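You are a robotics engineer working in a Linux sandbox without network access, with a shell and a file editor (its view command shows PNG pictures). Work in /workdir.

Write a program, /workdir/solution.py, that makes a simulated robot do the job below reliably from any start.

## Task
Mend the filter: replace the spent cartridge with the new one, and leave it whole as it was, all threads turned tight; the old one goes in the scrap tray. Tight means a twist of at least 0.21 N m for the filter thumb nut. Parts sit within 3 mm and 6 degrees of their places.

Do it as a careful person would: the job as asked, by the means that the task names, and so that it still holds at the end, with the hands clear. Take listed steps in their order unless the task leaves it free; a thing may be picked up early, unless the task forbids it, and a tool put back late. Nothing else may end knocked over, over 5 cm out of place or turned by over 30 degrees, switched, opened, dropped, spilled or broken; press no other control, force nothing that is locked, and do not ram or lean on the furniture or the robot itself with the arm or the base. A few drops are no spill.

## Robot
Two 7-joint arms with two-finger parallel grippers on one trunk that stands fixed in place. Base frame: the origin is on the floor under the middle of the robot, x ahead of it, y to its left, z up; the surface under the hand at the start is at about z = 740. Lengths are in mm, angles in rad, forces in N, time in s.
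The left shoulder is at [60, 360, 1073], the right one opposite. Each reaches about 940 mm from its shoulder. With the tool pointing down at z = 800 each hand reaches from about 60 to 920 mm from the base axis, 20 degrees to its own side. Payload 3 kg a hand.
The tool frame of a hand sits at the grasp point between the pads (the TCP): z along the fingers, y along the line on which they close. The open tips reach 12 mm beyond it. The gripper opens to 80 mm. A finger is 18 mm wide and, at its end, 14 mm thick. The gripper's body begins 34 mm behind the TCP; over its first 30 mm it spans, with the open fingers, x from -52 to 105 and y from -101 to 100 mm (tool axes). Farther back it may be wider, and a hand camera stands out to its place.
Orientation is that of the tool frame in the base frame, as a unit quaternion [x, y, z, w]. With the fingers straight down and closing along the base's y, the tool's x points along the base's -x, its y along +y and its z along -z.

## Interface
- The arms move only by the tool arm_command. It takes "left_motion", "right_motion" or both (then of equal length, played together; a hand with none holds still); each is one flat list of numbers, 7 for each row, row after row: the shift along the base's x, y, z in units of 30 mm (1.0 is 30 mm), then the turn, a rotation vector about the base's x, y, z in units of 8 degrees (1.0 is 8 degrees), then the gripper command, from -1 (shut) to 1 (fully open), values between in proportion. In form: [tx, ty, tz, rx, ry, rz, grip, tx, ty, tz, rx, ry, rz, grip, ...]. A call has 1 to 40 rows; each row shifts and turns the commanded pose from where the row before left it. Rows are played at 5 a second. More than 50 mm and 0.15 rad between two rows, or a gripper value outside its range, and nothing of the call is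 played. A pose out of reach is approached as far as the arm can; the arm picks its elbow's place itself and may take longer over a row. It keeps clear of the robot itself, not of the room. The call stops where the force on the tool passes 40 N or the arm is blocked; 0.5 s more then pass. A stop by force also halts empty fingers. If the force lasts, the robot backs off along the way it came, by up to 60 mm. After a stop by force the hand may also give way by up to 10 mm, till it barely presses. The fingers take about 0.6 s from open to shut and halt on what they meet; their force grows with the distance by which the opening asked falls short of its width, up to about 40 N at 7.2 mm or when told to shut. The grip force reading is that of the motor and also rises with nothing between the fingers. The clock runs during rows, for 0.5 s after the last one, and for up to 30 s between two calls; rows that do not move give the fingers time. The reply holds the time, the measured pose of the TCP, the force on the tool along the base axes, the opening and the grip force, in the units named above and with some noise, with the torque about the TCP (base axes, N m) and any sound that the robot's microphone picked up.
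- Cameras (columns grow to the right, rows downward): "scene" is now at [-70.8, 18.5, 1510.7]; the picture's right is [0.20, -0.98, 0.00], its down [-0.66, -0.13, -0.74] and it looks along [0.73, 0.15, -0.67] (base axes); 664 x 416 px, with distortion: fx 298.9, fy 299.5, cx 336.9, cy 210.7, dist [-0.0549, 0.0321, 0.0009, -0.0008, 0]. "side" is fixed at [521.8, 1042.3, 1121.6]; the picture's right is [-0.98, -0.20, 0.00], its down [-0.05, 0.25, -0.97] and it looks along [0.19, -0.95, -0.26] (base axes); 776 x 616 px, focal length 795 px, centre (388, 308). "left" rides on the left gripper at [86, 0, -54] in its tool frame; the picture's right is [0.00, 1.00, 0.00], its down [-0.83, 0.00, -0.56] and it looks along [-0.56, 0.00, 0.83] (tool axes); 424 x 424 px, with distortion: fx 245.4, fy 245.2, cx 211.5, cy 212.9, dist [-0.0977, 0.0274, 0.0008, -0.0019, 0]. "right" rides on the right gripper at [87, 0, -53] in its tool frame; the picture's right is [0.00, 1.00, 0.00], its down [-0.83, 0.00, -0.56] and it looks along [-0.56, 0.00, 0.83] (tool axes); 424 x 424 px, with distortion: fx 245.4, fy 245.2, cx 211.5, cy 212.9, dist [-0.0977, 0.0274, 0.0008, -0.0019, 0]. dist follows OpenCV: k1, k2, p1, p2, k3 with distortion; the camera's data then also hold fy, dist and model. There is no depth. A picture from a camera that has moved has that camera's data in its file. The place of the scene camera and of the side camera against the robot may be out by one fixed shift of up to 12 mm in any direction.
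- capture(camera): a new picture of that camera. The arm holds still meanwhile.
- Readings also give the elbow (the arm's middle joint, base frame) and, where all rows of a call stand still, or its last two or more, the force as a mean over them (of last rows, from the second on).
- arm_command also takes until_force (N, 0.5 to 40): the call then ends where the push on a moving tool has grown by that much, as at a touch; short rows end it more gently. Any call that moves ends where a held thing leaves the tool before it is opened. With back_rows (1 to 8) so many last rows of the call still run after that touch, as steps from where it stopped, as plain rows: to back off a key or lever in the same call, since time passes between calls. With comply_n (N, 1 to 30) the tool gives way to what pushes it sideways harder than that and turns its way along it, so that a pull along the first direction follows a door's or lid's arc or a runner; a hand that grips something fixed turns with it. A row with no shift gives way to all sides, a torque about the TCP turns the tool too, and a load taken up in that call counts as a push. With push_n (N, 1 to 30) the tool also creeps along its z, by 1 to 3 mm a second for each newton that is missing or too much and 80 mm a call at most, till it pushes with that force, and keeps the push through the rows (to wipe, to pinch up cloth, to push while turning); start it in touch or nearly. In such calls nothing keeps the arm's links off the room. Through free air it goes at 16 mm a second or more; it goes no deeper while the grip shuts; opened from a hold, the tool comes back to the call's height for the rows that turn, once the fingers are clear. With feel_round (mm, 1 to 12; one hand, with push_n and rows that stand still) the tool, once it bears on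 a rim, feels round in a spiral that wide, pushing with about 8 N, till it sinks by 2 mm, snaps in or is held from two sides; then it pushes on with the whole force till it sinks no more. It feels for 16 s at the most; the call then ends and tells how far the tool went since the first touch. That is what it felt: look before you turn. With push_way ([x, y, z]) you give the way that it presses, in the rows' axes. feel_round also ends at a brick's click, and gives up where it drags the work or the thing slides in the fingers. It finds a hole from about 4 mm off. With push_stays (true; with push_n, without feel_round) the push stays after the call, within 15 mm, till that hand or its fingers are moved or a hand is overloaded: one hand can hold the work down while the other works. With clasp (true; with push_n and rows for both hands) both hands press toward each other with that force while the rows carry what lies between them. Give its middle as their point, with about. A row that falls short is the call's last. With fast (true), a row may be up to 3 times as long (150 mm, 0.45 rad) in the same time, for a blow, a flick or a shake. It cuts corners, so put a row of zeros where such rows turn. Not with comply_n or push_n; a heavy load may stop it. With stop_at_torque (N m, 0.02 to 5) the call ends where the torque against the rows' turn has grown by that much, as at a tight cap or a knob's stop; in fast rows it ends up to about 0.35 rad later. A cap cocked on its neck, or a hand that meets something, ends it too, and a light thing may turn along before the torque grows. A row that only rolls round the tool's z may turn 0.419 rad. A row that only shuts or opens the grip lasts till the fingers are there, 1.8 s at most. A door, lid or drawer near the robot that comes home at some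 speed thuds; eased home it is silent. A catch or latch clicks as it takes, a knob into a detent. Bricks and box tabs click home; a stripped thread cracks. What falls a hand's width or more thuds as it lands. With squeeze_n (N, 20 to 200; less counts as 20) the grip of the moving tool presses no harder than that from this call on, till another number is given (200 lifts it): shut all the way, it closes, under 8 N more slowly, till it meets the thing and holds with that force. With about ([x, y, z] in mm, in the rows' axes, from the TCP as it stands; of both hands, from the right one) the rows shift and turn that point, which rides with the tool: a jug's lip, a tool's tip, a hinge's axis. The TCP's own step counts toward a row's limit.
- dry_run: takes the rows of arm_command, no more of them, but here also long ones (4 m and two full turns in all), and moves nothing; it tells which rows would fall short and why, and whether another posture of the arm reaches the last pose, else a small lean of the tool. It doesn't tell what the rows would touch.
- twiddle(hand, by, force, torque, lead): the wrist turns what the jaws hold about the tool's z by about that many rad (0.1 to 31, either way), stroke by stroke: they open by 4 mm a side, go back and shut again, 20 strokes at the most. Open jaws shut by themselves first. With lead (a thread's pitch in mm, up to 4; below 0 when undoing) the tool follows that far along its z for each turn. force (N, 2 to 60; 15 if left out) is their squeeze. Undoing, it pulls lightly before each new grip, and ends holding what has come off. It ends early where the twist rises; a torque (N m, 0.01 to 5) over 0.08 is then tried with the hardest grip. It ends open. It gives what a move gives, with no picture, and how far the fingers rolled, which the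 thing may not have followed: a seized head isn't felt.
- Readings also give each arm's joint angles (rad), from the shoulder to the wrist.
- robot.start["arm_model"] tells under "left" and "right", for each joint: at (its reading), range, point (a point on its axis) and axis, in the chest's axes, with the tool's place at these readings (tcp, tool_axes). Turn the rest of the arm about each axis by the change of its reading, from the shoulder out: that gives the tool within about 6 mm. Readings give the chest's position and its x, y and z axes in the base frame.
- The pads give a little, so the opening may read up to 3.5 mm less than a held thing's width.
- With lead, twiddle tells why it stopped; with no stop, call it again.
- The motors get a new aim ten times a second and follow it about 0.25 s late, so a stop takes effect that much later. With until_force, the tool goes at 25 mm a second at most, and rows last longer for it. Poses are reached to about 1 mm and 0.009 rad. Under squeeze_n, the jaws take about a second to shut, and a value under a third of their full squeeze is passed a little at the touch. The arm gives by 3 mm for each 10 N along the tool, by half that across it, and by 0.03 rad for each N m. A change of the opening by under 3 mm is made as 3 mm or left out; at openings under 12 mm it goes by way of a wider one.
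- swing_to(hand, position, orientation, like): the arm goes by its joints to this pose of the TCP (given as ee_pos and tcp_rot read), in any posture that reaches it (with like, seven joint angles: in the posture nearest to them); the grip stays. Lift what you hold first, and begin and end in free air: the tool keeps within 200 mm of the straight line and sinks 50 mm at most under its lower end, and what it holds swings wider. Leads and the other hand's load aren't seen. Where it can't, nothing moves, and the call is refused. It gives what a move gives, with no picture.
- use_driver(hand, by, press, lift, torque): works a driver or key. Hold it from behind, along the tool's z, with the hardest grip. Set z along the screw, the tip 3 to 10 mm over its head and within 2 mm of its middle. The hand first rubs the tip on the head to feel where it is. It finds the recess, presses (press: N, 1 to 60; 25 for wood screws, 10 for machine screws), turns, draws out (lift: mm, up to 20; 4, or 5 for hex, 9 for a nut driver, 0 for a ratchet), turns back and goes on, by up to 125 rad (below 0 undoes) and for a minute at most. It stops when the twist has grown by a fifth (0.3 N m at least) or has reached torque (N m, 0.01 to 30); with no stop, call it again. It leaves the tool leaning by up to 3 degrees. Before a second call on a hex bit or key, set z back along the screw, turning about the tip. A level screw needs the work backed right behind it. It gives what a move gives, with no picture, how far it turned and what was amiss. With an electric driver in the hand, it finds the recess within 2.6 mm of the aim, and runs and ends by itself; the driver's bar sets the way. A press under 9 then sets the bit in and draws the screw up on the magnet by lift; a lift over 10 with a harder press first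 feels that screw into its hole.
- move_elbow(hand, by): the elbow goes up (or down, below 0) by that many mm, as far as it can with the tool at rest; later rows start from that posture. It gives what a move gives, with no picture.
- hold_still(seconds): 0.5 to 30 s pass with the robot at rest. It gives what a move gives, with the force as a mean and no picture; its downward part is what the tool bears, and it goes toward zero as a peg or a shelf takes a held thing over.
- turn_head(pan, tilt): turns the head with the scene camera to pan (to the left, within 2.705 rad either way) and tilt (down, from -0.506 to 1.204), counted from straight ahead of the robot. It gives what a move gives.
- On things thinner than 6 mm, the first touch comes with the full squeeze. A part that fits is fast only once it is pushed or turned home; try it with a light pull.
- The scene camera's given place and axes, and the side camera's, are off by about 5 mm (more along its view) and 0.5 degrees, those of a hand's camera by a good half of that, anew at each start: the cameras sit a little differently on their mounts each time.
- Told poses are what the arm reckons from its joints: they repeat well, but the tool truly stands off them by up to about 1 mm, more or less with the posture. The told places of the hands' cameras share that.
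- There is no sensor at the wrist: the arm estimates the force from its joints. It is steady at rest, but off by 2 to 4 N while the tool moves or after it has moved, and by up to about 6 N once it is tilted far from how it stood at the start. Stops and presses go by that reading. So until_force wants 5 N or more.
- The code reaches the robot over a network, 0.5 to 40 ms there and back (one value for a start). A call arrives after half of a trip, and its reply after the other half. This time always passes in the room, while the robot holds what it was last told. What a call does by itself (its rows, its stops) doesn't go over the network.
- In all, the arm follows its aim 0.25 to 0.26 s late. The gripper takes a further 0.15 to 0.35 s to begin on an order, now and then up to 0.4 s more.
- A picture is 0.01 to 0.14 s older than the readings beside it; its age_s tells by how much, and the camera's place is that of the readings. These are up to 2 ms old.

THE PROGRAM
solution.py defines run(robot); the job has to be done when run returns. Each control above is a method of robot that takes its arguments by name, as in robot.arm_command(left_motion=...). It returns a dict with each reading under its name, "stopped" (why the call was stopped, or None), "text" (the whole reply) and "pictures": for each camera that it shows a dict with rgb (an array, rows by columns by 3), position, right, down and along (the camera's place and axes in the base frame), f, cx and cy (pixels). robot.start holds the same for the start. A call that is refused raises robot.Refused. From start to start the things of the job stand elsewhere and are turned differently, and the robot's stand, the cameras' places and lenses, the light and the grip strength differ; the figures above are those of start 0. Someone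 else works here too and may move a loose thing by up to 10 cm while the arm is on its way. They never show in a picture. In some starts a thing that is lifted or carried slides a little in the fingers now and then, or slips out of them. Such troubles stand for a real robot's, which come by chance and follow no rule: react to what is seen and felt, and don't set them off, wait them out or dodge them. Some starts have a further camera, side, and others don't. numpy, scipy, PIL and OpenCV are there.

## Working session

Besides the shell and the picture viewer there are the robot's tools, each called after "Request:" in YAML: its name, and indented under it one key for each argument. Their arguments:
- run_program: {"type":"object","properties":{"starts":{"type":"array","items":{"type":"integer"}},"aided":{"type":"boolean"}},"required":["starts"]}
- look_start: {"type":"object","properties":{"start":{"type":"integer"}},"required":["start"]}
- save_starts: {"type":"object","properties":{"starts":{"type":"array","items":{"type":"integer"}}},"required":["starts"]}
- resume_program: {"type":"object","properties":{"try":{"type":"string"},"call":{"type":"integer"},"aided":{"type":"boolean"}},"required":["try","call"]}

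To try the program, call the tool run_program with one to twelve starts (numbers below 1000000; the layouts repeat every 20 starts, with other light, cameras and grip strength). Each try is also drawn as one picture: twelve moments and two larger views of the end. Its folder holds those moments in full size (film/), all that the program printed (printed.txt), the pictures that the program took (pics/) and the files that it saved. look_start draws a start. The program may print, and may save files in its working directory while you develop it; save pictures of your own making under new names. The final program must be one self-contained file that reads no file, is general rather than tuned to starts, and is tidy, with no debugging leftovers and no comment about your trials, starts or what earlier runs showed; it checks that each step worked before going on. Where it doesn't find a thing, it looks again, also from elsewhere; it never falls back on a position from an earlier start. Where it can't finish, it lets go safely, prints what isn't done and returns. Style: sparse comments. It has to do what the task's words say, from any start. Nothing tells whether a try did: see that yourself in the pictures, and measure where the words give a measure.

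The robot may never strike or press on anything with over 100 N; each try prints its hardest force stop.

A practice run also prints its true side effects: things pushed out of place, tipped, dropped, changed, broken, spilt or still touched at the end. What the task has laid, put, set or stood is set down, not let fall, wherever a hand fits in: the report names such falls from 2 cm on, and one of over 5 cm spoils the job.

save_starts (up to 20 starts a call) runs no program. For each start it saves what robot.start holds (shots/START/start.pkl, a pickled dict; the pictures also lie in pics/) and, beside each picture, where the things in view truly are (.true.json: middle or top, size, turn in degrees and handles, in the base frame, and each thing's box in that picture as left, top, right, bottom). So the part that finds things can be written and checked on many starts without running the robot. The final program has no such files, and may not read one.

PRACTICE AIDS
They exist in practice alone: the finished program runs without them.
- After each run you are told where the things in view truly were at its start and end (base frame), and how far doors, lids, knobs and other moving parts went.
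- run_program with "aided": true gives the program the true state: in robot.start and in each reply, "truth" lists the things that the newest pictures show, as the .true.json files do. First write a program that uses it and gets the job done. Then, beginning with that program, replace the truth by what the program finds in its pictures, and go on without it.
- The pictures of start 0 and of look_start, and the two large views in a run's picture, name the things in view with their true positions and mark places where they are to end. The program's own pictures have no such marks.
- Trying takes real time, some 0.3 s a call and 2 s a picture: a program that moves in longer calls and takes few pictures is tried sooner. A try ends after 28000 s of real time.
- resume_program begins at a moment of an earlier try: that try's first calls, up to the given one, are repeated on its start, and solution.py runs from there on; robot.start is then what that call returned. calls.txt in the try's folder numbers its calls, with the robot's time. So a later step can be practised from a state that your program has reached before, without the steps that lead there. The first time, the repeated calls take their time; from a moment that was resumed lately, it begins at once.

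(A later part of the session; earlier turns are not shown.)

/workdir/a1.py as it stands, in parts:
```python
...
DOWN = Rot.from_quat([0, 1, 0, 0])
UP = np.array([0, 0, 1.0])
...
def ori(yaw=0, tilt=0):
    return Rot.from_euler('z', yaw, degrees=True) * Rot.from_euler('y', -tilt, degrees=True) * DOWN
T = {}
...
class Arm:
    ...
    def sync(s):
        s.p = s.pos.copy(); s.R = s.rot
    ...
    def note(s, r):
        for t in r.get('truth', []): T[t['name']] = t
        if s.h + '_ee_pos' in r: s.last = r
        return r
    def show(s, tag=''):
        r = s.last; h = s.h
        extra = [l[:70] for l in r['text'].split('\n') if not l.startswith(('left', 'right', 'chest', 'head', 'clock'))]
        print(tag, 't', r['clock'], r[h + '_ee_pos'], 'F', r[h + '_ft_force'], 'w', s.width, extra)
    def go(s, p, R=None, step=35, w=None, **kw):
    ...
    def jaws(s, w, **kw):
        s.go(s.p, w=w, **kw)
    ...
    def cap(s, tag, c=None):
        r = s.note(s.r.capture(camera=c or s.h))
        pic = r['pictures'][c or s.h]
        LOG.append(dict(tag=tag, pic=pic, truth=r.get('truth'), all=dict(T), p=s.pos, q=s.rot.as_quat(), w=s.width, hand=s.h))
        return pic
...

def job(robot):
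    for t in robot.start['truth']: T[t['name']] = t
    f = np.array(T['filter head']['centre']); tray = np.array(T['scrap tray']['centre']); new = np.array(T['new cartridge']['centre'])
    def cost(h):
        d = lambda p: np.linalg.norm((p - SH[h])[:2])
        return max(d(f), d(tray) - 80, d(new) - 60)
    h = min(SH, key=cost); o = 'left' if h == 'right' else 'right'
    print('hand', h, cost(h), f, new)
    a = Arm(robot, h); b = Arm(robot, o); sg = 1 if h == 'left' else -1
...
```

```bash
cd /workdir; ls runs; cat runs/006*/printed.txt | cut -c1-180
```

```text
002_start0
003_start0
004_start0
005_start0
006_start1
006_start2
006_start3
006_start4
hand left 681.2473853160833 [663.  43. 828.] [ 543. -105.  786.]
undo t 86.5 [663.3, 43.0, 905.6] F [-0.8, 0.7, 0.5] w 44.5 ['fingers rolled: -14.312', 'strokes: 6']
undo t 161.8 [663.2, 42.9, 909.3] F [-0.2, 0.5, 0.4] w 44.5 ['fingers rolled: -15.708', 'strokes: 6']
undo t 207.1 [663.5, 43.2, 916.3] F [-0.2, 1.3, -0.8] w 28.5 ['fingers rolled: -9.425', 'strokes: 4', 'stopped: it has come off its thread and is still held']
   truth off filter thumb nut [663.0, 43.0, 909.0] 11.0 0 in hand [-0.5 -0.2 -7.3]
   truth  filter head [663.0, 43.0, 828.0] -88.0 0 in hand [ -0.5  -0.2 -88.3]
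   truth high filter thumb nut [663.0, 43.0, 939.0] 11.0 0 in hand [-0.4  0.2 -7.7]
   truth toput filter thumb nut [412.0, 54.0, 767.0] -89.0 1 in hand [-0.5  0.1 -7.7]
put filter thumb nut t 216.7 [412.8, 53.2, 755.5] F [-0.3, 0.5, 0.7] w 28.1 ['stopped in row 15 (left hand): the force on the tool changed by as muc']
   truth put filter thumb nut [412.0, 53.0, 748.0] -89.0 0 in hand [ -0.6   0.1 -43.5]
   truth around filter bowl [663.0, 43.0, 840.0] -88.0 0 in hand [ -0.3   0.2 -37.1]
grip filter bowl t 228.3 [663.3, 42.8, 877.1] F [0.4, 1.2, -0.1] w 57.4 []
   truth high filter bowl [663.0, 42.0, 973.0] -88.0 0 in hand [  0.1  -0.8 -37.7]
   truth toput filter bowl [414.0, 272.0, 808.0] -88.0 0 in hand [  0.4  -0.9 -37.3]
put filter bowl t 239.0 [414.0, 273.1, 826.3] F [-0.5, 1.1, 0.4] w 57.4 ['stopped in row 14 (left hand): the force on the tool changed by as muc']
   truth put filter bowl [414.0, 273.0, 789.0] -88.0 0 in hand [  0.4  -0.2 -82.8]
   truth around pressure plate [663.0, 43.0, 874.0] -88.0 0 in hand [  0.3  -0.3 -12.1]
grip pressure plate t 251.2 [662.7, 43.3, 886.1] F [0.1, 0.6, -0.3] w 22.8 []
   truth high pressure plate [663.0, 42.0, 933.0] -88.0 0 in hand [  0.1  -0.8 -12.2]
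   truth toput pressure plate [413.0, 123.0, 768.0] -88.0 0 in hand [  0.4   0.  -12.4]
put pressure plate t 260.7 [413.7, 122.7, 759.9] F [-0.5, 1.1, -0.5] w 22.8 ['stopped in row 15 (left hand): the force on the tool changed by as muc']
   truth put pressure plate [414.0, 122.0, 748.0] -88.0 0 in hand [  0.6  -0.9 -43.5]
   truth around spent cartridge [663.0, 43.0, 828.0] -88.0 0 in hand [  0.   -0.1 -23. ]
grip spent cartridge t 272.8 [662.8, 43.3, 850.4] F [0.8, 0.7, 0.2] w 40.7 []
   truth high spent cartridge [664.0, 43.0, 964.0] -88.0 0 in hand [  0.8  -0.2 -21.6]
   truth toput spent cartridge [616.0, 238.0, 862.0] -78.0 0 in hand [  1.5  -0.3 -22.2]
put spent cartridge t 283.9 [616.8, 237.4, 861.0] F [0.7, 1.7, 1.0] w 40.7 []
   truth put spent cartridge [608.0, 240.0, 790.0] -78.0 0 in hand [ -8.7   2.8 -87.7]
   truth around new cartridge [543.0, -105.0, 786.0] -67.0 0 in hand [  0.4   0.2 -23.9]
grip new cartridge t 301.1 [542.7, -105.2, 809.8] F [0.3, 1.5, 0.4] w 41.4 []
   truth high new cartridge [543.0, -106.0, 963.0] -67.0 0 in hand [  0.1  -0.4 -23. ]
   truth tofit new cartridge [663.0, 41.0, 963.0] -49.0 0 in hand [  0.3  -0.9 -23.5]
fit new cartridge t 319.0 [663.0, 43.2, 851.8] F [0.8, 1.5, 1.4] w 41.4 ['stopped in row 15 (left hand): the force on the tool changed by as muc']
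   truth fit new cartridge [663.0, 42.0, 829.0] -49.0 0 in hand [  0.   -1.2 -22.8]
   foot 790.8 seat 791
   truth done new cartridge [663.0, 42.0, 828.0] -49.0 0 in hand [   0.5   -1.7 -117. ]
   truth around pressure plate [414.0, 122.0, 748.0] -88.0 0 in hand [  0.4  -0.2 -11.6]
grip pressure plate t 332.8 [413.6, 122.3, 759.8] F [-0.8, 1.5, -0.6] w 22.8 []
   truth high pressure plate [414.0, 122.0, 933.0] -88.0 0 in hand [  0.3  -0.4 -12.5]
   truth tofit pressure plate [664.0, 42.0, 933.0] -88.0 0 in hand [  0.8  -0.7 -12.2]
fit pressure plate t 344.6 [663.0, 42.9, 885.7] F [0.3, 1.9, 0.3] w 22.8 ['stopped in row 21 (left hand): the force on the tool changed by as muc']
   truth fit pressure plate [663.0, 42.0, 874.0] -88.0 0 in hand [  0.   -0.9 -11.7]
   foot 865.7 seat 866
   truth done pressure plate [663.0, 42.0, 874.0] -88.0 0 in hand [  0.   -0.9 -70.5]
   truth around filter bowl [414.0, 273.0, 789.0] -88.0 0 in hand [ -0.2  -0.5 -36.2]
grip filter bowl t 357.4 [414.2, 273.5, 825.2] F [-0.7, 1.0, -0.3] w 57.8 []
   truth high filter bowl [414.0, 273.0, 974.0] -88.0 0 in hand [ -0.5  -0.2 -36.7]
   truth tofit filter bowl [663.0, 44.0, 975.0] -88.0 0 in hand [  0.1  -0.3 -36.2]
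fit filter bowl t 378.2 [663.0, 42.9, 876.2] F [-0.1, 1.7, -0.5] w 57.8 ['stopped in row 15 (left hand): the force on the tool changed by as muc']
   truth fit filter bowl [663.0, 42.0, 840.0] -88.0 0 in hand [  0.   -0.9 -36.2]
   foot 791.2 seat 791
   truth done filter bowl [663.0, 42.0, 840.0] -88.0 0 in hand [-1.000e-01 -4.000e-01 -1.048e+02]
   truth around filter thumb nut [412.0, 53.0, 748.0] -89.0 0 in hand [-0.1  0.5 -7. ]
grip filter thumb nut t 389.9 [412.1, 52.4, 755.0] F [0.5, 2.2, -0.1] w 28.1 []
   truth high filter thumb nut [413.0, 52.0, 932.0] -89.0 0 in hand [ 0.7 -0.4 -7. ]
   truth tofit filter thumb nut [663.0, 43.0, 932.0] -89.0 0 in hand [ 0.7 -0.2 -6.5]
fit filter thumb nut t 399.2 [662.4, 43.0, 910.5] F [-0.2, 1.4, -1.0] w 28.1 ['stopped in row 8 (left hand): the force on the tool changed by as much']
   truth fit filter thumb nut [663.0, 43.0, 904.0] -89.0 0 in hand [ 0.6  0.  -6.5]
   foot 896.0 seat 888
do t 466.2 [663.3, 42.6, 907.0] F [1.3, 2.0, -1.4] w 44.5 ['fingers rolled: 19.548', 'strokes: 7']
['strokes: 7']
   truth  filter thumb nut [663.0, 42.0, 900.0] -129.0 0 in hand [-0.3 -0.6 -7. ]
do t 531.0 [662.8, 43.1, 903.9] F [0.1, 1.5, -0.9] w 44.5 ['fingers rolled: 16.057', 'strokes: 6']
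['strokes: 6']
   truth  filter thumb nut [662.0, 42.0, 897.0] 31.0 0 in hand [-0.8 -1.1 -6.9]
do t 556.2 [662.8, 42.3, 903.3] F [0.5, 1.6, -0.3] w 43.7 ['fingers rolled: 2.339', 'strokes: 3', 'stopped: the twist at the wrist rose to the torque asked for']
['stopped: the twist at the wrist rose to the torque asked for']
   truth  filter thumb nut [662.0, 42.0, 896.0] -115.0 0 in hand [-0.8 -0.3 -7.3]
hand left 699.4339997656149 [622.  20. 828.] [ 596. -178.  786.]
undo t 90.0 [621.9, 20.2, 905.5] F [0.9, -0.2, 0.5] w 43.7 ['fingers rolled: -14.312', 'strokes: 6']
undo t 164.7 [622.0, 20.5, 907.8] F [0.8, -1.5, -0.2] w 42.7 ['fingers rolled: -15.708', 'strokes: 6']
undo t 210.5 [622.1, 21.2, 914.1] F [0.8, 0.0, -1.1] w 27.7 ['fingers rolled: -9.425', 'strokes: 4', 'stopped: it has come off its thread and is still held']
   truth off filter thumb nut [623.0, 21.0, 909.0] -4.0 1 in hand [ 0.9 -0.2 -5.1]
   truth  filter head [622.0, 20.0, 828.0] -98.0 0 in hand [ -0.1  -1.2 -86.1]
   truth high filter thumb nut [623.0, 20.0, 939.0] -4.0 1 in hand [ 1.  -0.7 -5.2]
   truth toput filter thumb nut [373.0, 30.0, 769.0] -105.0 0 in hand [ 0.2 -0.3 -5.3]
put filter thumb nut t 220.5 [372.5, 29.6, 753.4] F [0.8, 0.6, 0.1] w 27.5 ['stopped in row 16 (left hand): the force on the tool changed by as muc']
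   truth put filter thumb nut [372.0, 30.0, 748.0] -105.0 0 in hand [  0.    0.1 -42.5]
   truth around filter bowl [623.0, 20.0, 840.0] -98.0 0 in hand [ -0.2  -0.4 -36. ]
grip filter bowl t 232.5 [623.2, 20.3, 876.1] F [1.0, 0.8, 0.3] w 57.1 []
   truth high filter bowl [624.0, 21.0, 974.0] -98.0 0 in hand [  0.9   0.1 -36.4]
   truth toput filter bowl [372.0, 249.0, 809.0] -98.0 1 in hand [ -0.1  -1.7 -37.1]
put filter bowl t 243.6 [372.3, 250.3, 825.7] F [0.0, 0.8, -0.6] w 57.0 ['stopped in row 15 (left hand): the force on the tool changed by as muc']
   truth put filter bowl [379.0, 279.0, 799.0] -98.0 23 in hand [  6.9  29.5 -73.1]
   truth around pressure plate [623.0, 20.0, 874.0] -98.0 0 in hand [  0.1  -0.3 -12.2]
grip pressure plate t 255.9 [623.1, 20.3, 885.7] F [0.9, -0.2, 3.1] w 22.7 []
   truth high pressure plate [623.0, 21.0, 934.0] -98.0 0 in hand [ -0.1   0.5 -11.3]
   truth toput pressure plate [372.0, 101.0, 769.0] -98.0 0 in hand [ -0.2   0.4 -11.6]
put pressure plate t 265.7 [372.3, 100.3, 759.4] F [-1.0, -1.1, 2.1] w 22.7 ['stopped in row 16 (left hand): the force on the tool changed by as muc']
   truth put pressure plate [372.0, 101.0, 748.0] -98.0 0 in hand [  0.    0.7 -42.4]
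   truth around spent cartridge [623.0, 20.0, 828.0] -98.0 0 in hand [ -0.6  -1.  -24.4]
grip spent cartridge t 279.3 [623.3, 20.9, 852.6] F [3.7, -1.9, 0.8] w 40.6 []
   truth high spent cartridge [622.0, 20.0, 962.0] -98.0 0 in hand [ -0.4  -1.  -24.1]
   truth toput spent cartridge [591.0, 229.0, 874.0] -86.0 0 in hand [  0.1  -1.2 -24.4]
put spent cartridge t 290.5 [593.1, 228.7, 876.3] F [2.0, 0.2, 0.5] w 40.6 []
   truth put spent cartridge [593.0, 229.0, 790.0] -85.0 0 in hand [  0.8   0.4 -90.4]
   truth around new cartridge [596.0, -179.0, 786.0] -169.0 0 in hand [  0.5   0.3 -23.5]
grip new cartridge t 308.2 [595.6, -179.2, 809.6] F [2.3, 0.5, 0.9] w 40.4 []
   truth high new cartridge [596.0, -179.0, 949.0] -174.0 0 in hand [  0.8  -0.2 -38.4]
   truth tofit new cartridge [622.0, 21.0, 948.0] -156.0 0 in hand [  0.5   0.4 -38.5]
fit new cartridge t 326.1 [622.2, 20.0, 866.2] F [1.4, -2.6, 2.2] w 40.3 ['stopped in row 10 (left hand): the force on the tool changed by as muc']
   truth fit new cartridge [623.0, 20.0, 829.0] -156.0 0 in hand [  0.8   0.  -37.2]
   foot 805.2 seat 791
   truth done new cartridge [623.0, 20.0, 828.0] -156.0 0 in hand [   1.3   -0.4 -115.7]
MOVED pressure plate [372. 101. 748.] [330.  66. 748.]
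MOVED pressure plate [330.  66. 748.] [313.  51. 748.]
   truth around pressure plate [313.0, 51.0, 748.0] -98.0 0 in hand [  0.2   0.2 -12.2]
grip pressure plate t 342.9 [312.7, 50.8, 760.2] F [0.5, -0.3, 0.5] w 22.7 []
   truth high pressure plate [313.0, 52.0, 932.0] -98.0 0 in hand [  0.    1.2 -14.1]
   truth tofit pressure plate [623.0, 21.0, 929.0] -105.0 0 in hand [  0.7   1.  -16.2]
fit pressure plate t 355.8 [622.9, 19.4, 890.1] F [-0.3, -1.4, 1.0] w 22.2 ['stopped in row 21 (left hand): the force on the tool changed by as muc']
   truth fit pressure plate [623.0, 20.0, 874.0] -105.0 0 in hand [  0.1   0.6 -16.1]
   foot 870.1 seat 866
   truth done pressure plate [623.0, 20.0, 874.0] -105.0 0 in hand [  0.8   0.1 -70.6]
HIT t 367.5 [397.8, 328.4, 808.8] F [2.3, 0.6, 1.5] w 80.0 ['stopped in row 10 (left hand): the force on the tool changed by as muc']
FAIL Exception('hit')
hand left 654.4715425440589 [638.  53. 828.] [ 558. -112.  786.]
undo t 84.1 [638.9, 53.6, 905.6] F [-0.7, -2.0, 1.9] w 44.1 ['fingers rolled: -13.788', 'strokes: 5']
undo t 158.9 [638.9, 53.4, 909.2] F [1.1, 0.3, 2.4] w 43.8 ['fingers rolled: -16.232', 'strokes: 6']
undo t 218.1 [639.0, 54.2, 917.5] F [-0.4, -0.6, -0.5] w 27.6 ['fingers rolled: -12.566', 'strokes: 5', 'stopped: it has come off its thread and is still held']
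   truth off filter thumb nut [638.0, 54.0, 909.0] 177.0 0 in hand [-1.  -0.2 -8.5]
   truth  filter head [638.0, 53.0, 828.0] -97.0 0 in hand [ -1.   -1.2 -89.5]
   truth high filter thumb nut [638.0, 53.0, 939.0] 177.0 0 in hand [-0.9 -0.5 -8.5]
   truth toput filter thumb nut [387.0, 62.0, 766.0] 75.0 1 in hand [-0.7 -0.5 -8.2]
put filter thumb nut t 227.5 [388.2, 62.4, 756.8] F [1.0, 1.4, 3.9] w 27.4 ['stopped in row 14 (left hand): the force on the tool changed by as muc']
   truth put filter thumb nut [387.0, 62.0, 748.0] 75.0 0 in hand [ -0.2  -0.4 -42.7]
   truth around filter bowl [638.0, 53.0, 840.0] -97.0 0 in hand [ -0.3  -0.2 -36. ]
grip filter bowl t 241.1 [638.4, 53.4, 876.9] F [-0.9, -0.3, 4.5] w 57.3 []
   truth high filter bowl [638.0, 53.0, 973.0] -97.0 0 in hand [  0.1  -0.7 -37.8]
SLIP t 247.4 [388.0, 282.6, 1006.3] F [0.4, -0.2, 0.9] w 37.1 ['heard: thud', 'stopped in row 1 (left hand): the held thing left the tool; the comman']
   truth slipped filter bowl [375.0, 325.0, 769.0] -168.0 90 in hand [ -13.3   42.7 -261.3]
FAIL Exception('fell over')
hand left 667.8145368155269 [640. 125. 828.] [645. -73. 786.]
undo t 97.6 [639.2, 123.8, 905.3] F [-1.6, -0.5, -0.2] w 42.7 ['fingers rolled: -17.104', 'strokes: 6']
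undo t 172.5 [639.3, 123.9, 908.6] F [-0.3, -0.7, -1.3] w 42.7 ['fingers rolled: -15.708', 'strokes: 6']
undo t 204.3 [638.8, 124.1, 915.1] F [-2.0, -0.7, 0.5] w 27.7 ['fingers rolled: -6.283', 'strokes: 3', 'stopped: it has come off its thread and is still held']
   truth off filter thumb nut [640.0, 125.0, 909.0] 6.0 1 in hand [ 1.2  0.9 -6.1]
   truth  filter head [640.0, 125.0, 828.0] -76.0 0 in hand [  1.2   0.9 -87.1]
   truth high filter thumb nut [640.0, 125.0, 940.0] 6.0 1 in hand [ 0.3  0.8 -6. ]
SLIP t 208.4 [393.1, 135.3, 939.7] F [-1.2, -0.7, -0.4] w 0.0 ['heard: thud', 'stopped in row 11 (left hand): the held thing left the tool; the comma']
   truth slipped filter thumb nut [425.0, 135.0, 748.0] -63.0 0 in hand [ 3.220e+01 -2.000e-01 -2.824e+02]
   truth around filter thumb nut [425.0, 135.0, 748.0] -63.0 0 in hand [ 0.2 -0.5 -6.9]
grip filter thumb nut t 219.2 [424.7, 135.5, 754.8] F [-0.6, -0.8, -0.3] w 28.1 []
   truth high filter thumb nut [425.0, 136.0, 933.0] -63.0 0 in hand [ 0.5  0.6 -6.6]
   truth toput filter thumb nut [390.0, 135.0, 768.0] -63.0 0 in hand [ 0.3  0.  -6.6]
put filter thumb nut t 229.1 [390.1, 134.9, 754.6] F [-1.0, -1.8, 1.4] w 28.1 ['stopped in row 15 (left hand): the force on the tool changed by as muc']
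   truth put filter thumb nut [390.0, 135.0, 748.0] -63.0 0 in hand [  0.1   0.2 -42.9]
   truth around filter bowl [640.0, 125.0, 840.0] -76.0 0 in hand [ -0.1   0.3 -36.2]
grip filter bowl t 240.6 [639.9, 124.9, 876.1] F [-1.1, -1.2, 0.6] w 57.1 []
SLIP t 243.7 [639.8, 125.3, 1007.9] F [-1.4, -0.5, 1.1] w 47.2 ['stopped in row 8 (left hand): the held thing left the tool; the comman']
   truth slipped filter bowl [640.0, 123.0, 863.0] -80.0 8 in hand [   0.4   -2.2 -166.9]
   truth around filter bowl [640.0, 123.0, 863.0] -80.0 8 in hand [ -0.4  -0.7 -36.6]
grip filter bowl t 253.4 [640.5, 123.4, 899.7] F [-0.9, 2.3, 0.2] w 57.2 []
   truth high filter bowl [639.0, 126.0, 971.0] -78.0 4 in hand [ -0.6   2.9 -39.4]
   truth toput filter bowl [389.0, 359.0, 806.0] -78.0 4 in hand [ -1.2   3.1 -39.5]
put filter bowl t 263.5 [390.3, 355.0, 830.0] F [-1.2, -1.1, -0.7] w 57.2 ['stopped in row 12 (left hand): the force on the tool changed by as muc']
   truth put filter bowl [390.0, 361.0, 789.0] -78.0 0 in hand [  0.2   5.9 -83.2]
   truth around pressure plate [640.0, 126.0, 874.0] -76.0 0 in hand [ -0.3  -0.3 -12.2]
grip pressure plate t 275.1 [640.3, 125.5, 886.3] F [-1.8, -2.2, 0.8] w 22.7 []
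   truth high pressure plate [640.0, 127.0, 933.0] -75.0 0 in hand [  0.1   0.1 -11.6]
   truth toput pressure plate [390.0, 205.0, 768.0] -75.0 1 in hand [ -0.2  -0.2 -12.4]
put pressure plate t 284.5 [389.9, 205.1, 760.0] F [-0.2, -0.3, 1.0] w 22.7 ['stopped in row 15 (left hand): the force on the tool changed by as muc']
   truth put pressure plate [390.0, 205.0, 748.0] -75.0 0 in hand [  0.2  -0.1 -43.3]
   truth around spent cartridge [640.0, 127.0, 828.0] -76.0 0 in hand [ -0.2   0.3 -23.2]
grip spent cartridge t 296.4 [640.0, 126.4, 850.9] F [-2.3, -2.3, 0.6] w 41.4 []
   truth high spent cartridge [641.0, 127.0, 964.0] -77.0 0 in hand [  0.5   0.5 -21.8]
   truth toput spent cartridge [595.0, 293.0, 812.0] -67.0 0 in hand [  0.5   0.2 -21.9]
put spent cartridge t 306.9 [594.5, 292.7, 812.8] F [-2.9, -1.7, 1.1] w 41.4 ['stopped in row 17 (left hand): the force on the tool changed by as muc']
   truth put spent cartridge [595.0, 293.0, 790.0] -67.0 0 in hand [  0.3  -0.3 -73.6]
   truth around new cartridge [645.0, -72.0, 786.0] 135.0 0 in hand [  0.2  -0.7 -23.5]
grip new cartridge t 323.2 [645.1, -71.9, 809.2] F [-1.0, -1.0, 1.3] w 40.3 []
   truth high new cartridge [646.0, -71.0, 963.0] 136.0 0 in hand [  0.4   0.7 -22.9]
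   truth tofit new cartridge [640.0, 127.0, 964.0] 151.0 0 in hand [  0.4   0.4 -21.8]
fit new cartridge t 341.4 [640.1, 126.2, 851.2] F [-2.5, -1.6, 1.9] w 40.3 ['stopped in row 15 (left hand): the force on the tool changed by as muc']
   truth fit new cartridge [640.0, 127.0, 829.0] 151.0 0 in hand [ -0.1   0.8 -22.2]
   foot 790.2 seat 791
   truth done new cartridge [640.0, 127.0, 828.0] 152.0 0 in hand [   0.9    0.7 -116.5]
   truth around pressure plate [390.0, 205.0, 748.0] -75.0 0 in hand [ -0.1   0.1 -11.6]
grip pressure plate t 354.6 [390.0, 205.0, 759.7] F [0.1, -1.3, -0.6] w 22.7 []
   truth high pressure plate [391.0, 206.0, 934.0] -75.0 0 in hand [  0.4   0.6 -11.6]
   truth tofit pressure plate [640.0, 127.0, 933.0] -75.0 0 in hand [ -0.3   0.9 -12. ]
fit pressure plate t 366.2 [640.0, 125.7, 885.9] F [-1.7, -0.9, 0.3] w 22.7 ['stopped in row 21 (left hand): the force on the tool changed by as muc']
   truth fit pressure plate [640.0, 127.0, 874.0] -75.0 0 in hand [  0.    1.3 -11.9]
   foot 865.9 seat 866
   truth done pressure plate [640.0, 127.0, 874.0] -75.0 0 in hand [  0.1   0.6 -70.7]
MOVED filter bowl [390. 361. 789.] [442. 340. 789.]
MOVED filter bowl [442. 340. 789.] [447. 338. 789.]
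   truth around filter bowl [447.0, 338.0, 789.0] -78.0 0 in hand [ -0.3   0.4 -36.8]
grip filter bowl t 381.0 [447.0, 337.7, 825.8] F [-0.9, -2.3, 0.1] w 56.5 []
   truth high filter bowl [447.0, 339.0, 973.0] -78.0 0 in hand [ -0.2   1.  -36.8]
   truth tofit filter bowl [640.0, 127.0, 973.0] -78.0 0 in hand [  0.1   0.8 -36.9]
fit filter bowl t 399.7 [640.2, 125.8, 877.2] F [0.3, -0.8, 0.1] w 56.5 ['stopped in row 15 (left hand): the force on the tool changed by as muc']
   truth fit filter bowl [640.0, 127.0, 840.0] -78.0 0 in hand [ -0.2   1.2 -37.2]
   foot 792.2 seat 791
   truth done filter bowl [640.0, 126.0, 840.0] -79.0 0 in hand [   0.4   -0.2 -104.8]
   truth around filter thumb nut [390.0, 135.0, 748.0] -63.0 0 in hand [ 0.2  0.4 -6.9]
grip filter thumb nut t 411.9 [389.8, 134.6, 754.8] F [-0.8, -1.5, 0.7] w 28.1 []
   truth high filter thumb nut [390.0, 135.0, 933.0] -63.0 0 in hand [ 0.5 -0.2 -6.5]
   truth tofit filter thumb nut [640.0, 126.0, 932.0] -75.0 0 in hand [ 0.3  0.2 -6.9]
fit filter thumb nut t 420.5 [640.6, 125.4, 919.9] F [-1.1, -1.4, 0.6] w 27.5 ['stopped in row 6 (left hand): the force on the tool changed by as much']
   truth fit filter thumb nut [641.0, 126.0, 913.0] -75.0 0 in hand [ 0.4  0.6 -6.9]
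   foot 905.4 seat 888
do t 486.0 [639.6, 124.9, 916.8] F [-2.1, -0.6, -0.4] w 43.4 ['fingers rolled: 20.071', 'strokes: 7']
['strokes: 7']
   truth  filter thumb nut [640.0, 126.0, 901.0] -144.0 0 in hand [  0.4   1.1 -15.8]
do t 548.5 [639.6, 124.4, 913.4] F [-0.9, -1.6, 0.3] w 42.1 ['fingers rolled: 15.533', 'strokes: 6']
['strokes: 6']
   truth  filter thumb nut [640.0, 126.0, 898.0] 46.0 0 in hand [  0.4   1.6 -15.4]
do t 594.8 [639.8, 125.1, 912.8] F [0.2, -1.4, -1.2] w 42.1 ['fingers rolled: 6.789', 'strokes: 5', 'stopped: the twist at the wrist rose to the torque asked for']
['stopped: the twist at the wrist rose to the torque asked for']
   truth  filter thumb nut [640.0, 126.0, 896.0] 9.0 0 in hand [  0.2   0.9 -16.8]
```

```bash
cd /workdir; cat > lg.py <<'EOF'
import pickle, glob, cv2, numpy as np, sys
def load(run): return pickle.load(open(glob.glob(f'/workdir/runs/{run}*/log.pkl')[0],'rb'))
def sheet(ims,cols,sc=1.0,out='/workdir/v/m.png',names=None):
    L=[]
    for k,im in enumerate(ims):
        if im.dtype!=np.uint8: im=np.clip(im,0,255).astype(np.uint8)
        if im.ndim==2: im=np.dstack([im]*3)
        im=cv2.resize(im,None,fx=sc,fy=sc,interpolation=cv2.INTER_AREA if sc<1 else cv2.INTER_CUBIC).copy()
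        if names: cv2.putText(im,names[k],(3,12),0,0.4,(0,255,255),1)
        L.append(im)
    h=max(i.shape[0] for i in L); w=max(i.shape[1] for i in L)
    W=np.zeros((h*((len(L)+cols-1)//cols),w*min(cols,len(L)),3),np.uint8)
    for k,i in enumerate(L): W[k//cols*h:k//cols*h+i.shape[0],k%cols*w:k%cols*w+i.shape[1]]=i
    cv2.imwrite(out,W[...,::-1])
EOF
python3 -c "
from lg import *
ims=[];nm=[]
def add(r,tag,k=-1):
    L=[e for e in load(r) if e['tag']==tag]
    ims.append(L[k]['pic']['rgb']); nm.append(r[4:]+' '+tag)
add('006_start1','far filter bowl');add('006_start1','near filter bowl');add('006_start2','left filter bowl');add('006_start2','far filter bowl');add('006_start3','slip filter bowl')
add('006_start4','slip filter bowl');add('006_start4','near filter bowl',1);add('006_start1','tofit filter bowl');add('006_start1','toput filter bowl');add('006_start1','rod')
add('006_start1','tilted new cartridge');add('006_start1','tofit new cartridge');add('006_start2','tofit new cartridge');add('006_start4','toput spent cartridge');add('006_start4','near pressure plate')
add('006_start2','tofit pressure plate');add('006_start4','near filter thumb nut');add('006_start4','tofit filter thumb nut');add('006_start4','screw');add('006_start4','survey')
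sheet(ims,5,0.85,names=nm)
"
```

```text
(no output)
```

View /workdir/v/m.png

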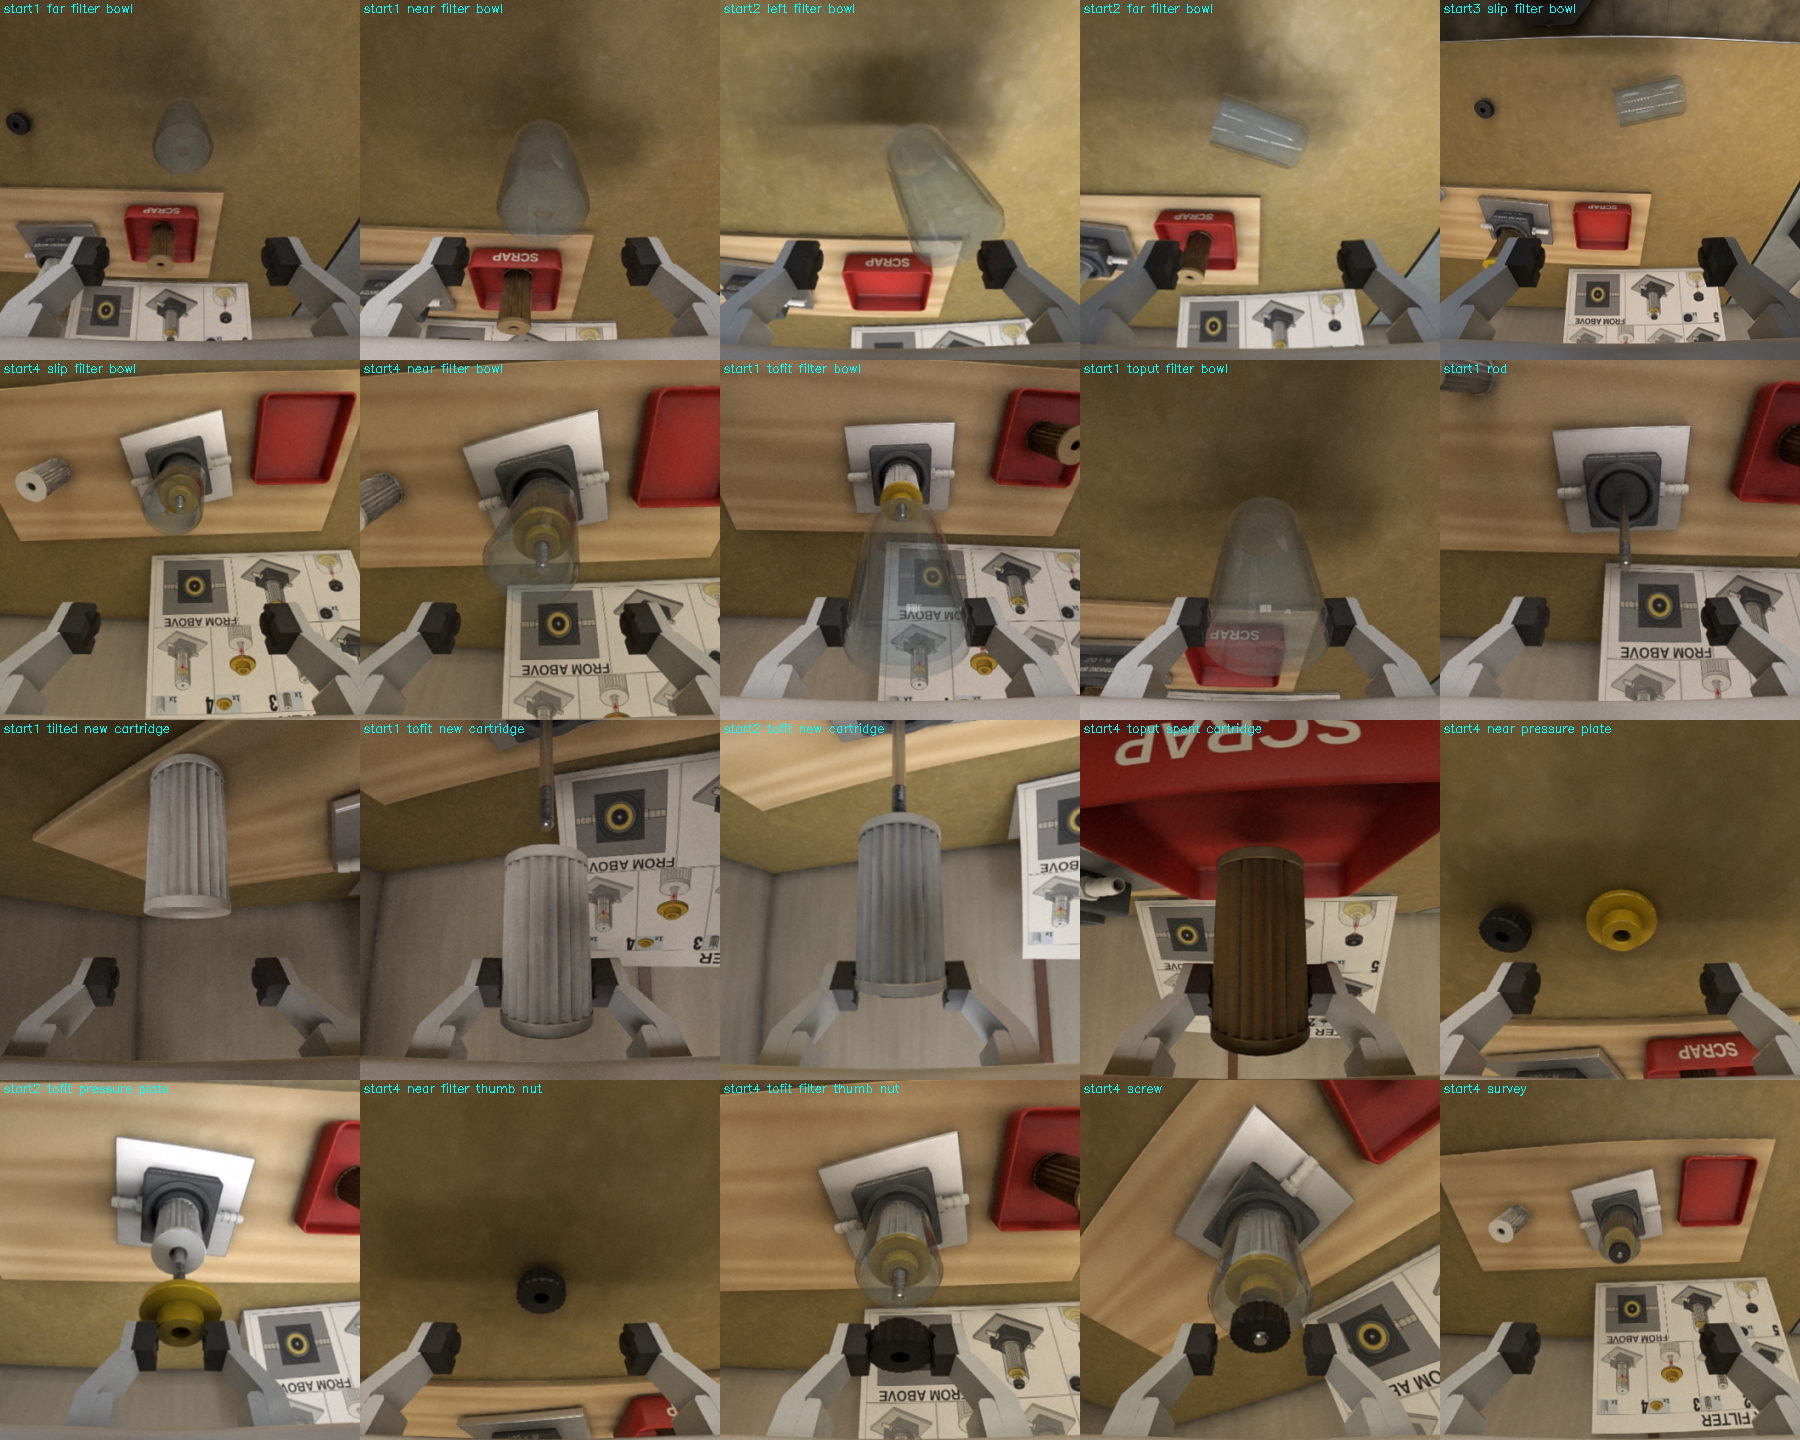

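```bash
cd /workdir; tail -14 runs/006_start1/calls.txt | tr '\n' ';'; grep -n -B3 -A1 twiddle runs/006_start1/calls.txt | sed -n 12,18p | tr '\n' ';'
python3 - <<'EOF'
s=open('/workdir/a1.py').read()
open('/workdir/alib.py','w').write(s[:s.index('def job(robot)')].replace("'F', r[h + '_ft_force'], ","'F', r[h + '_ft_force'], 'Tz', r[h+'_torque'][2], "))
EOF
cat > e.py <<'EOF'
def run(robot):
    a=Arm(robot,'left'); a.w=44
    def turn(deg,**kw):
        r=a.note(robot.arm_command(left_motion=[0,0,0,0,0,deg/8/4,a.w/40-1]*4+[0,0,0,0,0,0,a.w/40-1]*3,**kw))
        return r['left_torque'][2]
    def yaw(): return round(float((a.rot*DOWN.inv()).as_euler('xyz',degrees=True)[2]),1)
    print('free', [turn(d) for d in (3,3,3,-3,-3,-3,-3,-3,-3)])
    a.sync(); a.jaws(0,squeeze_n=200); a.show('grip')
    for i in range(16):
        t=turn(-3 if i<10 else -8)
        if i%2==1: a.cap('x'); print(i,t,yaw(),T['filter thumb nut']['yaw'],T['filter head']['yaw'],[l for l in a.last['text'].split('\n') if 'heard' in l])
        else: print(i,t,yaw())
    a.sync(); a.jaws(70); a.go(a.p+60*UP); a.go(a.p,ori())
    r=robot.dry_run(left_motion=[0,0,0,0,0,0,1, -2,6,-5,0,0,0,1, 0,0,0,0,-45/8,0,1, 20,0,0,0,0,0,1]); print({k:v for k,v in r.items()})
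    r=robot.dry_run(left_motion=[0,0,1,0,0,0,1]); print({k:v for k,v in r.items()})
EOF
cat alib.py e.py > solution.py
```

```text
171 397.0 s arm_command;172 399.2 s arm_command;173 399.2 s capture;174 466.2 s twiddle;175 466.2 s capture;176 531.0 s twiddle;177 531.0 s capture;178 556.2 s twiddle;179 556.2 s capture;180 557.1 s arm_command;181 558.2 s arm_command;182 562.7 s arm_command;183 562.7 s capture;184 563.7 s arm_command;174:174 466.2 s twiddle;175-175 466.2 s capture;176:176 531.0 s twiddle;177-177 531.0 s capture;178:178 556.2 s twiddle;179-179 556.2 s capture;
```

Request:
resume_program:
  try: "006_start1"
  call: 178
  aided: true

```text
start 1: the program ran to its end; ended at 611 s after 39 calls; force stops 0; side effects: none; picture: runs/007_start1/film.png
truly, at the start (base frame, mm): filter head middle [663.0, 43.0, 828.0], turned -88.0 degrees; new cartridge middle [543.0, -105.0, 786.0], turned -67.0 degrees; pressure plate middle [663.0, 43.0, 874.0], turned -88.0 degrees; filter bowl middle [663.0, 43.0, 840.0], turned -88.0 degrees; filter thumb nut middle [663.0, 43.0, 896.0], turned -88.0 degrees; spent cartridge middle [663.0, 43.0, 828.0], turned -88.0 degrees; scrap top [614.0, 239.0, 753.0], turned -91.0 degrees; scrap tray middle [614.0, 239.0, 764.0], turned -91.0 degrees
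truly, at the end (base frame, mm): filter head middle [662.0, 42.0, 828.0], turned -88.0 degrees; new cartridge middle [662.0, 41.0, 828.0], turned -49.0 degrees; pressure plate middle [663.0, 41.0, 874.0], turned -88.0 degrees; filter bowl middle [662.0, 41.0, 840.0], turned -88.0 degrees; filter thumb nut middle [662.0, 42.0, 896.0], turned -133.0 degrees; spent cartridge middle [608.0, 240.0, 790.0], turned -78.0 degrees; scrap top [614.0, 239.0, 753.0], turned -91.0 degrees; filter parts board middle [649.0, 38.0, 744.0], turned -91.0 degrees; scrap tray middle [614.0, 239.0, 764.0], turned -91.0 degrees; water filter leaflet middle [902.0, 222.0, 873.0], turned -93.0 degrees
op_z': [866.0, 882.0]}, {'name': 'filter bowl', 'centre': [662.0, 41.0, 840.0], 'size': [58.0, 58.0, 97.0], 'yaw': -88.0, 'tilt': 0, 'foot_top_z': [791.0, 888.0]}, {'name': 'filter thumb nut', 'centre': [662.0, 42.0, 896.0], 'size': [29.0, 29.0, 16.0], 'yaw': -133.0, 'tilt': 0, 'foot_top_z': [888.0, 904.0]}, {'name': 'spent cartridge', 'centre': [608.0, 240.0, 790.0], 'size': [42.0, 42.0, 75.0], 'yaw': -78.0, 'tilt': 0, 'foot_top_z': [753.0, 828.0]}, {'name': 'scrap', 'top': [614.0, 239.0, 753.0], 'size': [114.0, 114.0], 'yaw': -91.0}, {'name': 'filter parts board', 'centre': [649.0, 38.0, 744.0], 'size': [600.0, 250.0, 9.0], 'yaw': -91.0, 'tilt': 0, 'foot_top_z': [740.0, 749.0]}, {'name': 'scrap tray', 'centre': [614.0, 239.0, 764.0], 'size': [120.0, 120.0, 30.0], 'yaw': -91.0, 'tilt': 0, 'foot_top_z': [749.0, 779.0]}, {'name': 'water filter leaflet', 'centre': [902.0, 222.0, 873.0], 'size': [420.0, 193.0, 265.0], 'yaw': -93.0, 'tilt': 0, 'foot_top_z': [740.0, 1005.0]}], 'pictures': {}}
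{'stopped': None, 'text': 'every row is in reach', 'every row is in reach': '', 'truth': [{'name': 'filter head', 'centre': [662.0, 42.0, 828.0], 'size': [150.0, 130.0, 157.0], 'yaw': -88.0, 'tilt': 0, 'foot_top_z': [749.0, 906.0]}, {'name': 'new cartridge', 'centre': [662.0, 41.0, 828.0], 'size': [42.0, 42.0, 75.0], 'yaw': -49.0, 'tilt': 0, 'foot_top_z': [791.0, 866.0]}, {'name': 'pressure plate', 'centre': [663.0, 41.0, 874.0], 'size': [44.0, 44.0, 16.0], 'yaw': -88.0, 'tilt': 0, 'foot_top_z': [866.0, 882.0]}, {'name': 'filter bowl', 'centre': [662.0, 41.0, 840.0], 'size': [58.0, 58.0, 97.0], 'yaw': -88.0, 'tilt': 0, 'foot_top_z': [791.0, 888.0]}, {'name': 'filter thumb nut', 'centre': [662.0, 42.0, 896.0], 'size': [29.0, 29.0, 16.0], 'yaw': -133.0, 'tilt': 0, 'foot_top_z': [888.0, 904.0]}, {'name': 'spent cartridge', 'centre': [608.0, 240.0, 790.0], 'size': [42.0, 42.0, 75.0], 'yaw': -78.0, 'tilt': 0, 'foot_top_z': [753.0, 828.0]}, {'name': 'scrap', 'top': [614.0, 239.0, 753.0], 'size': [114.0, 114.0], 'yaw': -91.0}, {'name': 'filter parts board', 'centre': [649.0, 38.0, 744.0], 'size': [600.0, 250.0, 9.0], 'yaw': -91.0, 'tilt': 0, 'foot_top_z': [740.0, 749.0]}, {'name': 'scrap tray', 'centre': [614.0, 239.0, 764.0], 'size': [120.0, 120.0, 30.0], 'yaw': -91.0, 'tilt': 0, 'foot_top_z': [749.0, 779.0]}, {'name': 'water filter leaflet', 'centre': [902.0, 222.0, 873.0], 'size': [420.0, 193.0, 265.0], 'yaw': -93.0, 'tilt': 0, 'foot_top_z': [740.0, 1005.0]}], 'pictures': {}}
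```

```bash
cd /workdir; cut -c1-900 runs/007_start1/printed.txt | sed "s/'truth'.*//"
```

```text
free [-0.37, -0.12, -0.17, -0.21, 0.0, -0.36, -0.16, -0.4, -0.12]
grip t 575.0 [663.1, 42.4, 903.8] F [-2.7, 1.9, 2.3] Tz -0.09 w 27.7 []
0 -0.02 -170.9
1 0.08 -174.2 -120.0 -88.0 []
2 0.24 -176.9
3 -0.08 179.9 -123.0 -88.0 []
4 0.15 176.7
5 -0.13 173.8 -124.0 -88.0 []
6 -0.31 170.7
7 0.08 167.6 -125.0 -88.0 []
8 -0.01 164.5
9 -0.02 161.7 -125.0 -88.0 []
10 0.18 154.2
11 0.08 146.2 -131.0 -88.0 []
12 -0.04 137.8
13 0.06 129.6 -132.0 -88.0 []
14 0.16 122.2
15 0.05 114.2 -133.0 -88.0 []
{'stopped': None, 'text': 'left hand would fall short: row 2, 4 (row 2: joint 7 at its end (1 is at the shoulder); short by 95.0 mm and 0.0 rad; no clear posture reaches the last pose from here)', 'left hand would fall short': 'row 2, 4 (row 2: joint 7 at its end (1 is at the shoulder); short by 95.0 mm and 0.0 rad; no clear posture reaches the last pose from here)', 
{'stopped': None, 'text': 'every row is in reach', 'every row is in reach': '', 
```

```bash
cd /workdir; cat > e.py <<'EOF'
def run(robot):
    a=Arm(robot,'left'); a.w=44
    def turn(deg,n=2,**kw):
        r=a.note(robot.arm_command(left_motion=[0,0,0,0,0,deg/8/n,a.w/40-1]*n+[0,0,0,0,0,0,a.w/40-1]*2,**kw))
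        return r['left_torque'][2]
    def yaw(): return round(float((a.rot*DOWN.inv()).as_euler('xyz',degrees=True)[2]),1)
    def nut(): a.cap('x'); return T['filter thumb nut']['yaw'],T['filter head']['yaw']
    def stat(tag,v): print(tag,np.round(v,2).tolist(),'mean %.3f sd %.3f'%(np.mean(v),np.std(v)),yaw())
    def jaws(w,**kw): a.w=w; a.note(robot.arm_command(left_motion=[0,0,0,0,0,0,a.w/40-1],**kw))
    turn(200,26)
    stat('free cw',[turn(-3) for i in range(16)])
    stat('free ccw',[turn(3) for i in range(16)])
    print(nut())
    jaws(0,squeeze_n=200); a.show('grip')
    for q in (0.15,0.2,0.25,0.3,0.4,0.5,0.6,0.8):
        jaws(40); jaws(0)
        y=yaw(); turn(-20,20,stop_at_torque=q); print(q,y,yaw(),a.last['left_torque'][2],a.last['stopped'] and a.last['stopped'][:60],nut(),[l for l in a.last['text'].split('\n') if 'heard' in l])
    stat('slip cw',[turn(-3) for i in range(16)]); print(nut())
    jaws(40); jaws(0)
    for i in range(16):
        print(turn(3),yaw(),nut())
    stat('loose ccw',[turn(3) for i in range(16)]); print(nut())
EOF
cat alib.py e.py > solution.py
```

```text
(no output)
```

Request:
resume_program:
  try: "006_start1"
  call: 178
  aided: true

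```text
start 1: the program ran to its end; ended at 707 s after 135 calls; force stops 0; side effects: wf nut is still touched; picture: runs/008_start1/film.png
truly, at the start (base frame, mm): filter head middle [663.0, 43.0, 828.0], turned -88.0 degrees; new cartridge middle [543.0, -105.0, 786.0], turned -67.0 degrees; pressure plate middle [663.0, 43.0, 874.0], turned -88.0 degrees; filter bowl middle [663.0, 43.0, 840.0], turned -88.0 degrees; filter thumb nut middle [663.0, 43.0, 896.0], turned -88.0 degrees; spent cartridge middle [663.0, 43.0, 828.0], turned -88.0 degrees; scrap top [614.0, 239.0, 753.0], turned -91.0 degrees; scrap tray middle [614.0, 239.0, 764.0], turned -91.0 degrees
truly, at the end (base frame, mm): filter head middle [662.0, 42.0, 828.0], turned -89.0 degrees; new cartridge middle [662.0, 42.0, 828.0], turned -51.0 degrees; pressure plate middle [662.0, 41.0, 874.0], turned -89.0 degrees; filter bowl middle [662.0, 41.0, 840.0], turned -89.0 degrees; filter thumb nut middle [662.0, 42.0, 896.0], turned -44.0 degrees; spent cartridge middle [608.0, 240.0, 790.0], turned -78.0 degrees; scrap top [614.0, 239.0, 753.0], turned -91.0 degrees; filter parts board middle [649.0, 38.0, 744.0], turned -91.0 degrees; scrap tray middle [614.0, 239.0, 764.0], turned -91.0 degrees; water filter leaflet middle [902.0, 222.0, 873.0], turned -93.0 degrees
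free cw [-0.16, -0.25, -0.36, -0.29, -0.18, -0.18, -0.31, -0.34, -0.28, -0.42, -0.26, -0.29, -0.29, -0.28, -0.32, -0.21] mean -0.276 sd 0.067 -7.6
free ccw [-0.17, -0.31, -0.19, -0.14, -0.31, -0.35, -0.09, -0.26, -0.22, -0.28, -0.26, -0.16, -0.25, -0.16, -0.14, -0.34] mean -0.227 sd 0.077 40.2
(-115.0, -88.0)
grip t 606.1 [663.2, 42.7, 903.0] F [-2.4, 3.7, 2.6] Tz -0.23 w 28.1 []
0.15 40.2 40.1 -0.37 stopped in row 3 (left hand): the torque grew by the amount  (-115.0, -88.0) []
0.2 40.1 39.7 -0.58 stopped in row 2 (left hand): the torque grew by the amount  (-115.0, -88.0) []
0.25 40.2 39.8 -0.53 stopped in row 2 (left hand): the torque grew by the amount  (-116.0, -88.0) []
0.3 40.2 39.8 -0.46 stopped in row 2 (left hand): the torque grew by the amount  (-116.0, -88.0) []
0.4 40.2 39.5 -0.34 stopped in row 3 (left hand): the torque grew by the amount  (-117.0, -88.0) []
0.5 40.0 34.1 -0.47 stopped in row 8 (left hand): the torque grew by the amount  (-122.0, -88.0) []
0.6 34.7 33.9 -0.32 stopped in row 3 (left hand): the torque grew by the amount  (-123.0, -88.0) []
0.8 34.4 14.3 -0.11 None (-125.0, -88.0) []
slip cw [0.16, -0.01, 0.11, 0.46, 0.5, -0.06, 0.31, -0.09, -0.09, -0.15, -0.1, -0.02, -0.12, -0.11, 0.2, 0.37] mean 0.085 sd 0.214 -32.9
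(-134.0, -89.0)
-0.29 -30.9 (-134.0, -89.0)
-0.48 -28.2 (-134.0, -89.0)
-0.3 -25.5 (-133.0, -89.0)
-0.69 -22.5 (-130.0, -89.0)
-0.57 -19.2 (-127.0, -89.0)
-0.71 -16.2 (-124.0, -89.0)
-0.62 -13.0 (-121.0, -89.0)
-0.21 -10.1 (-118.0, -89.0)
-0.32 -7.2 (-115.0, -89.0)
-0.54 -4.2 (-112.0, -89.0)
-0.5 -0.9 (-109.0, -89.0)
-0.19 1.9 (-106.0, -89.0)
-0.03 5.2 (-103.0, -89.0)
-0.3 8.1 (-100.0, -89.0)
-0.36 11.1 (-97.0, -89.0)
-0.15 14.3 (-94.0, -89.0)
loose ccw [-0.25, -0.29, -0.28, -0.17, -0.27, -0.4, -0.27, -0.3, -0.28, -0.33, -0.34, -0.4, -0.12, -0.22, -0.19, -0.31] mean -0.276 sd 0.074 62.3
(-44.0, -89.0)
```

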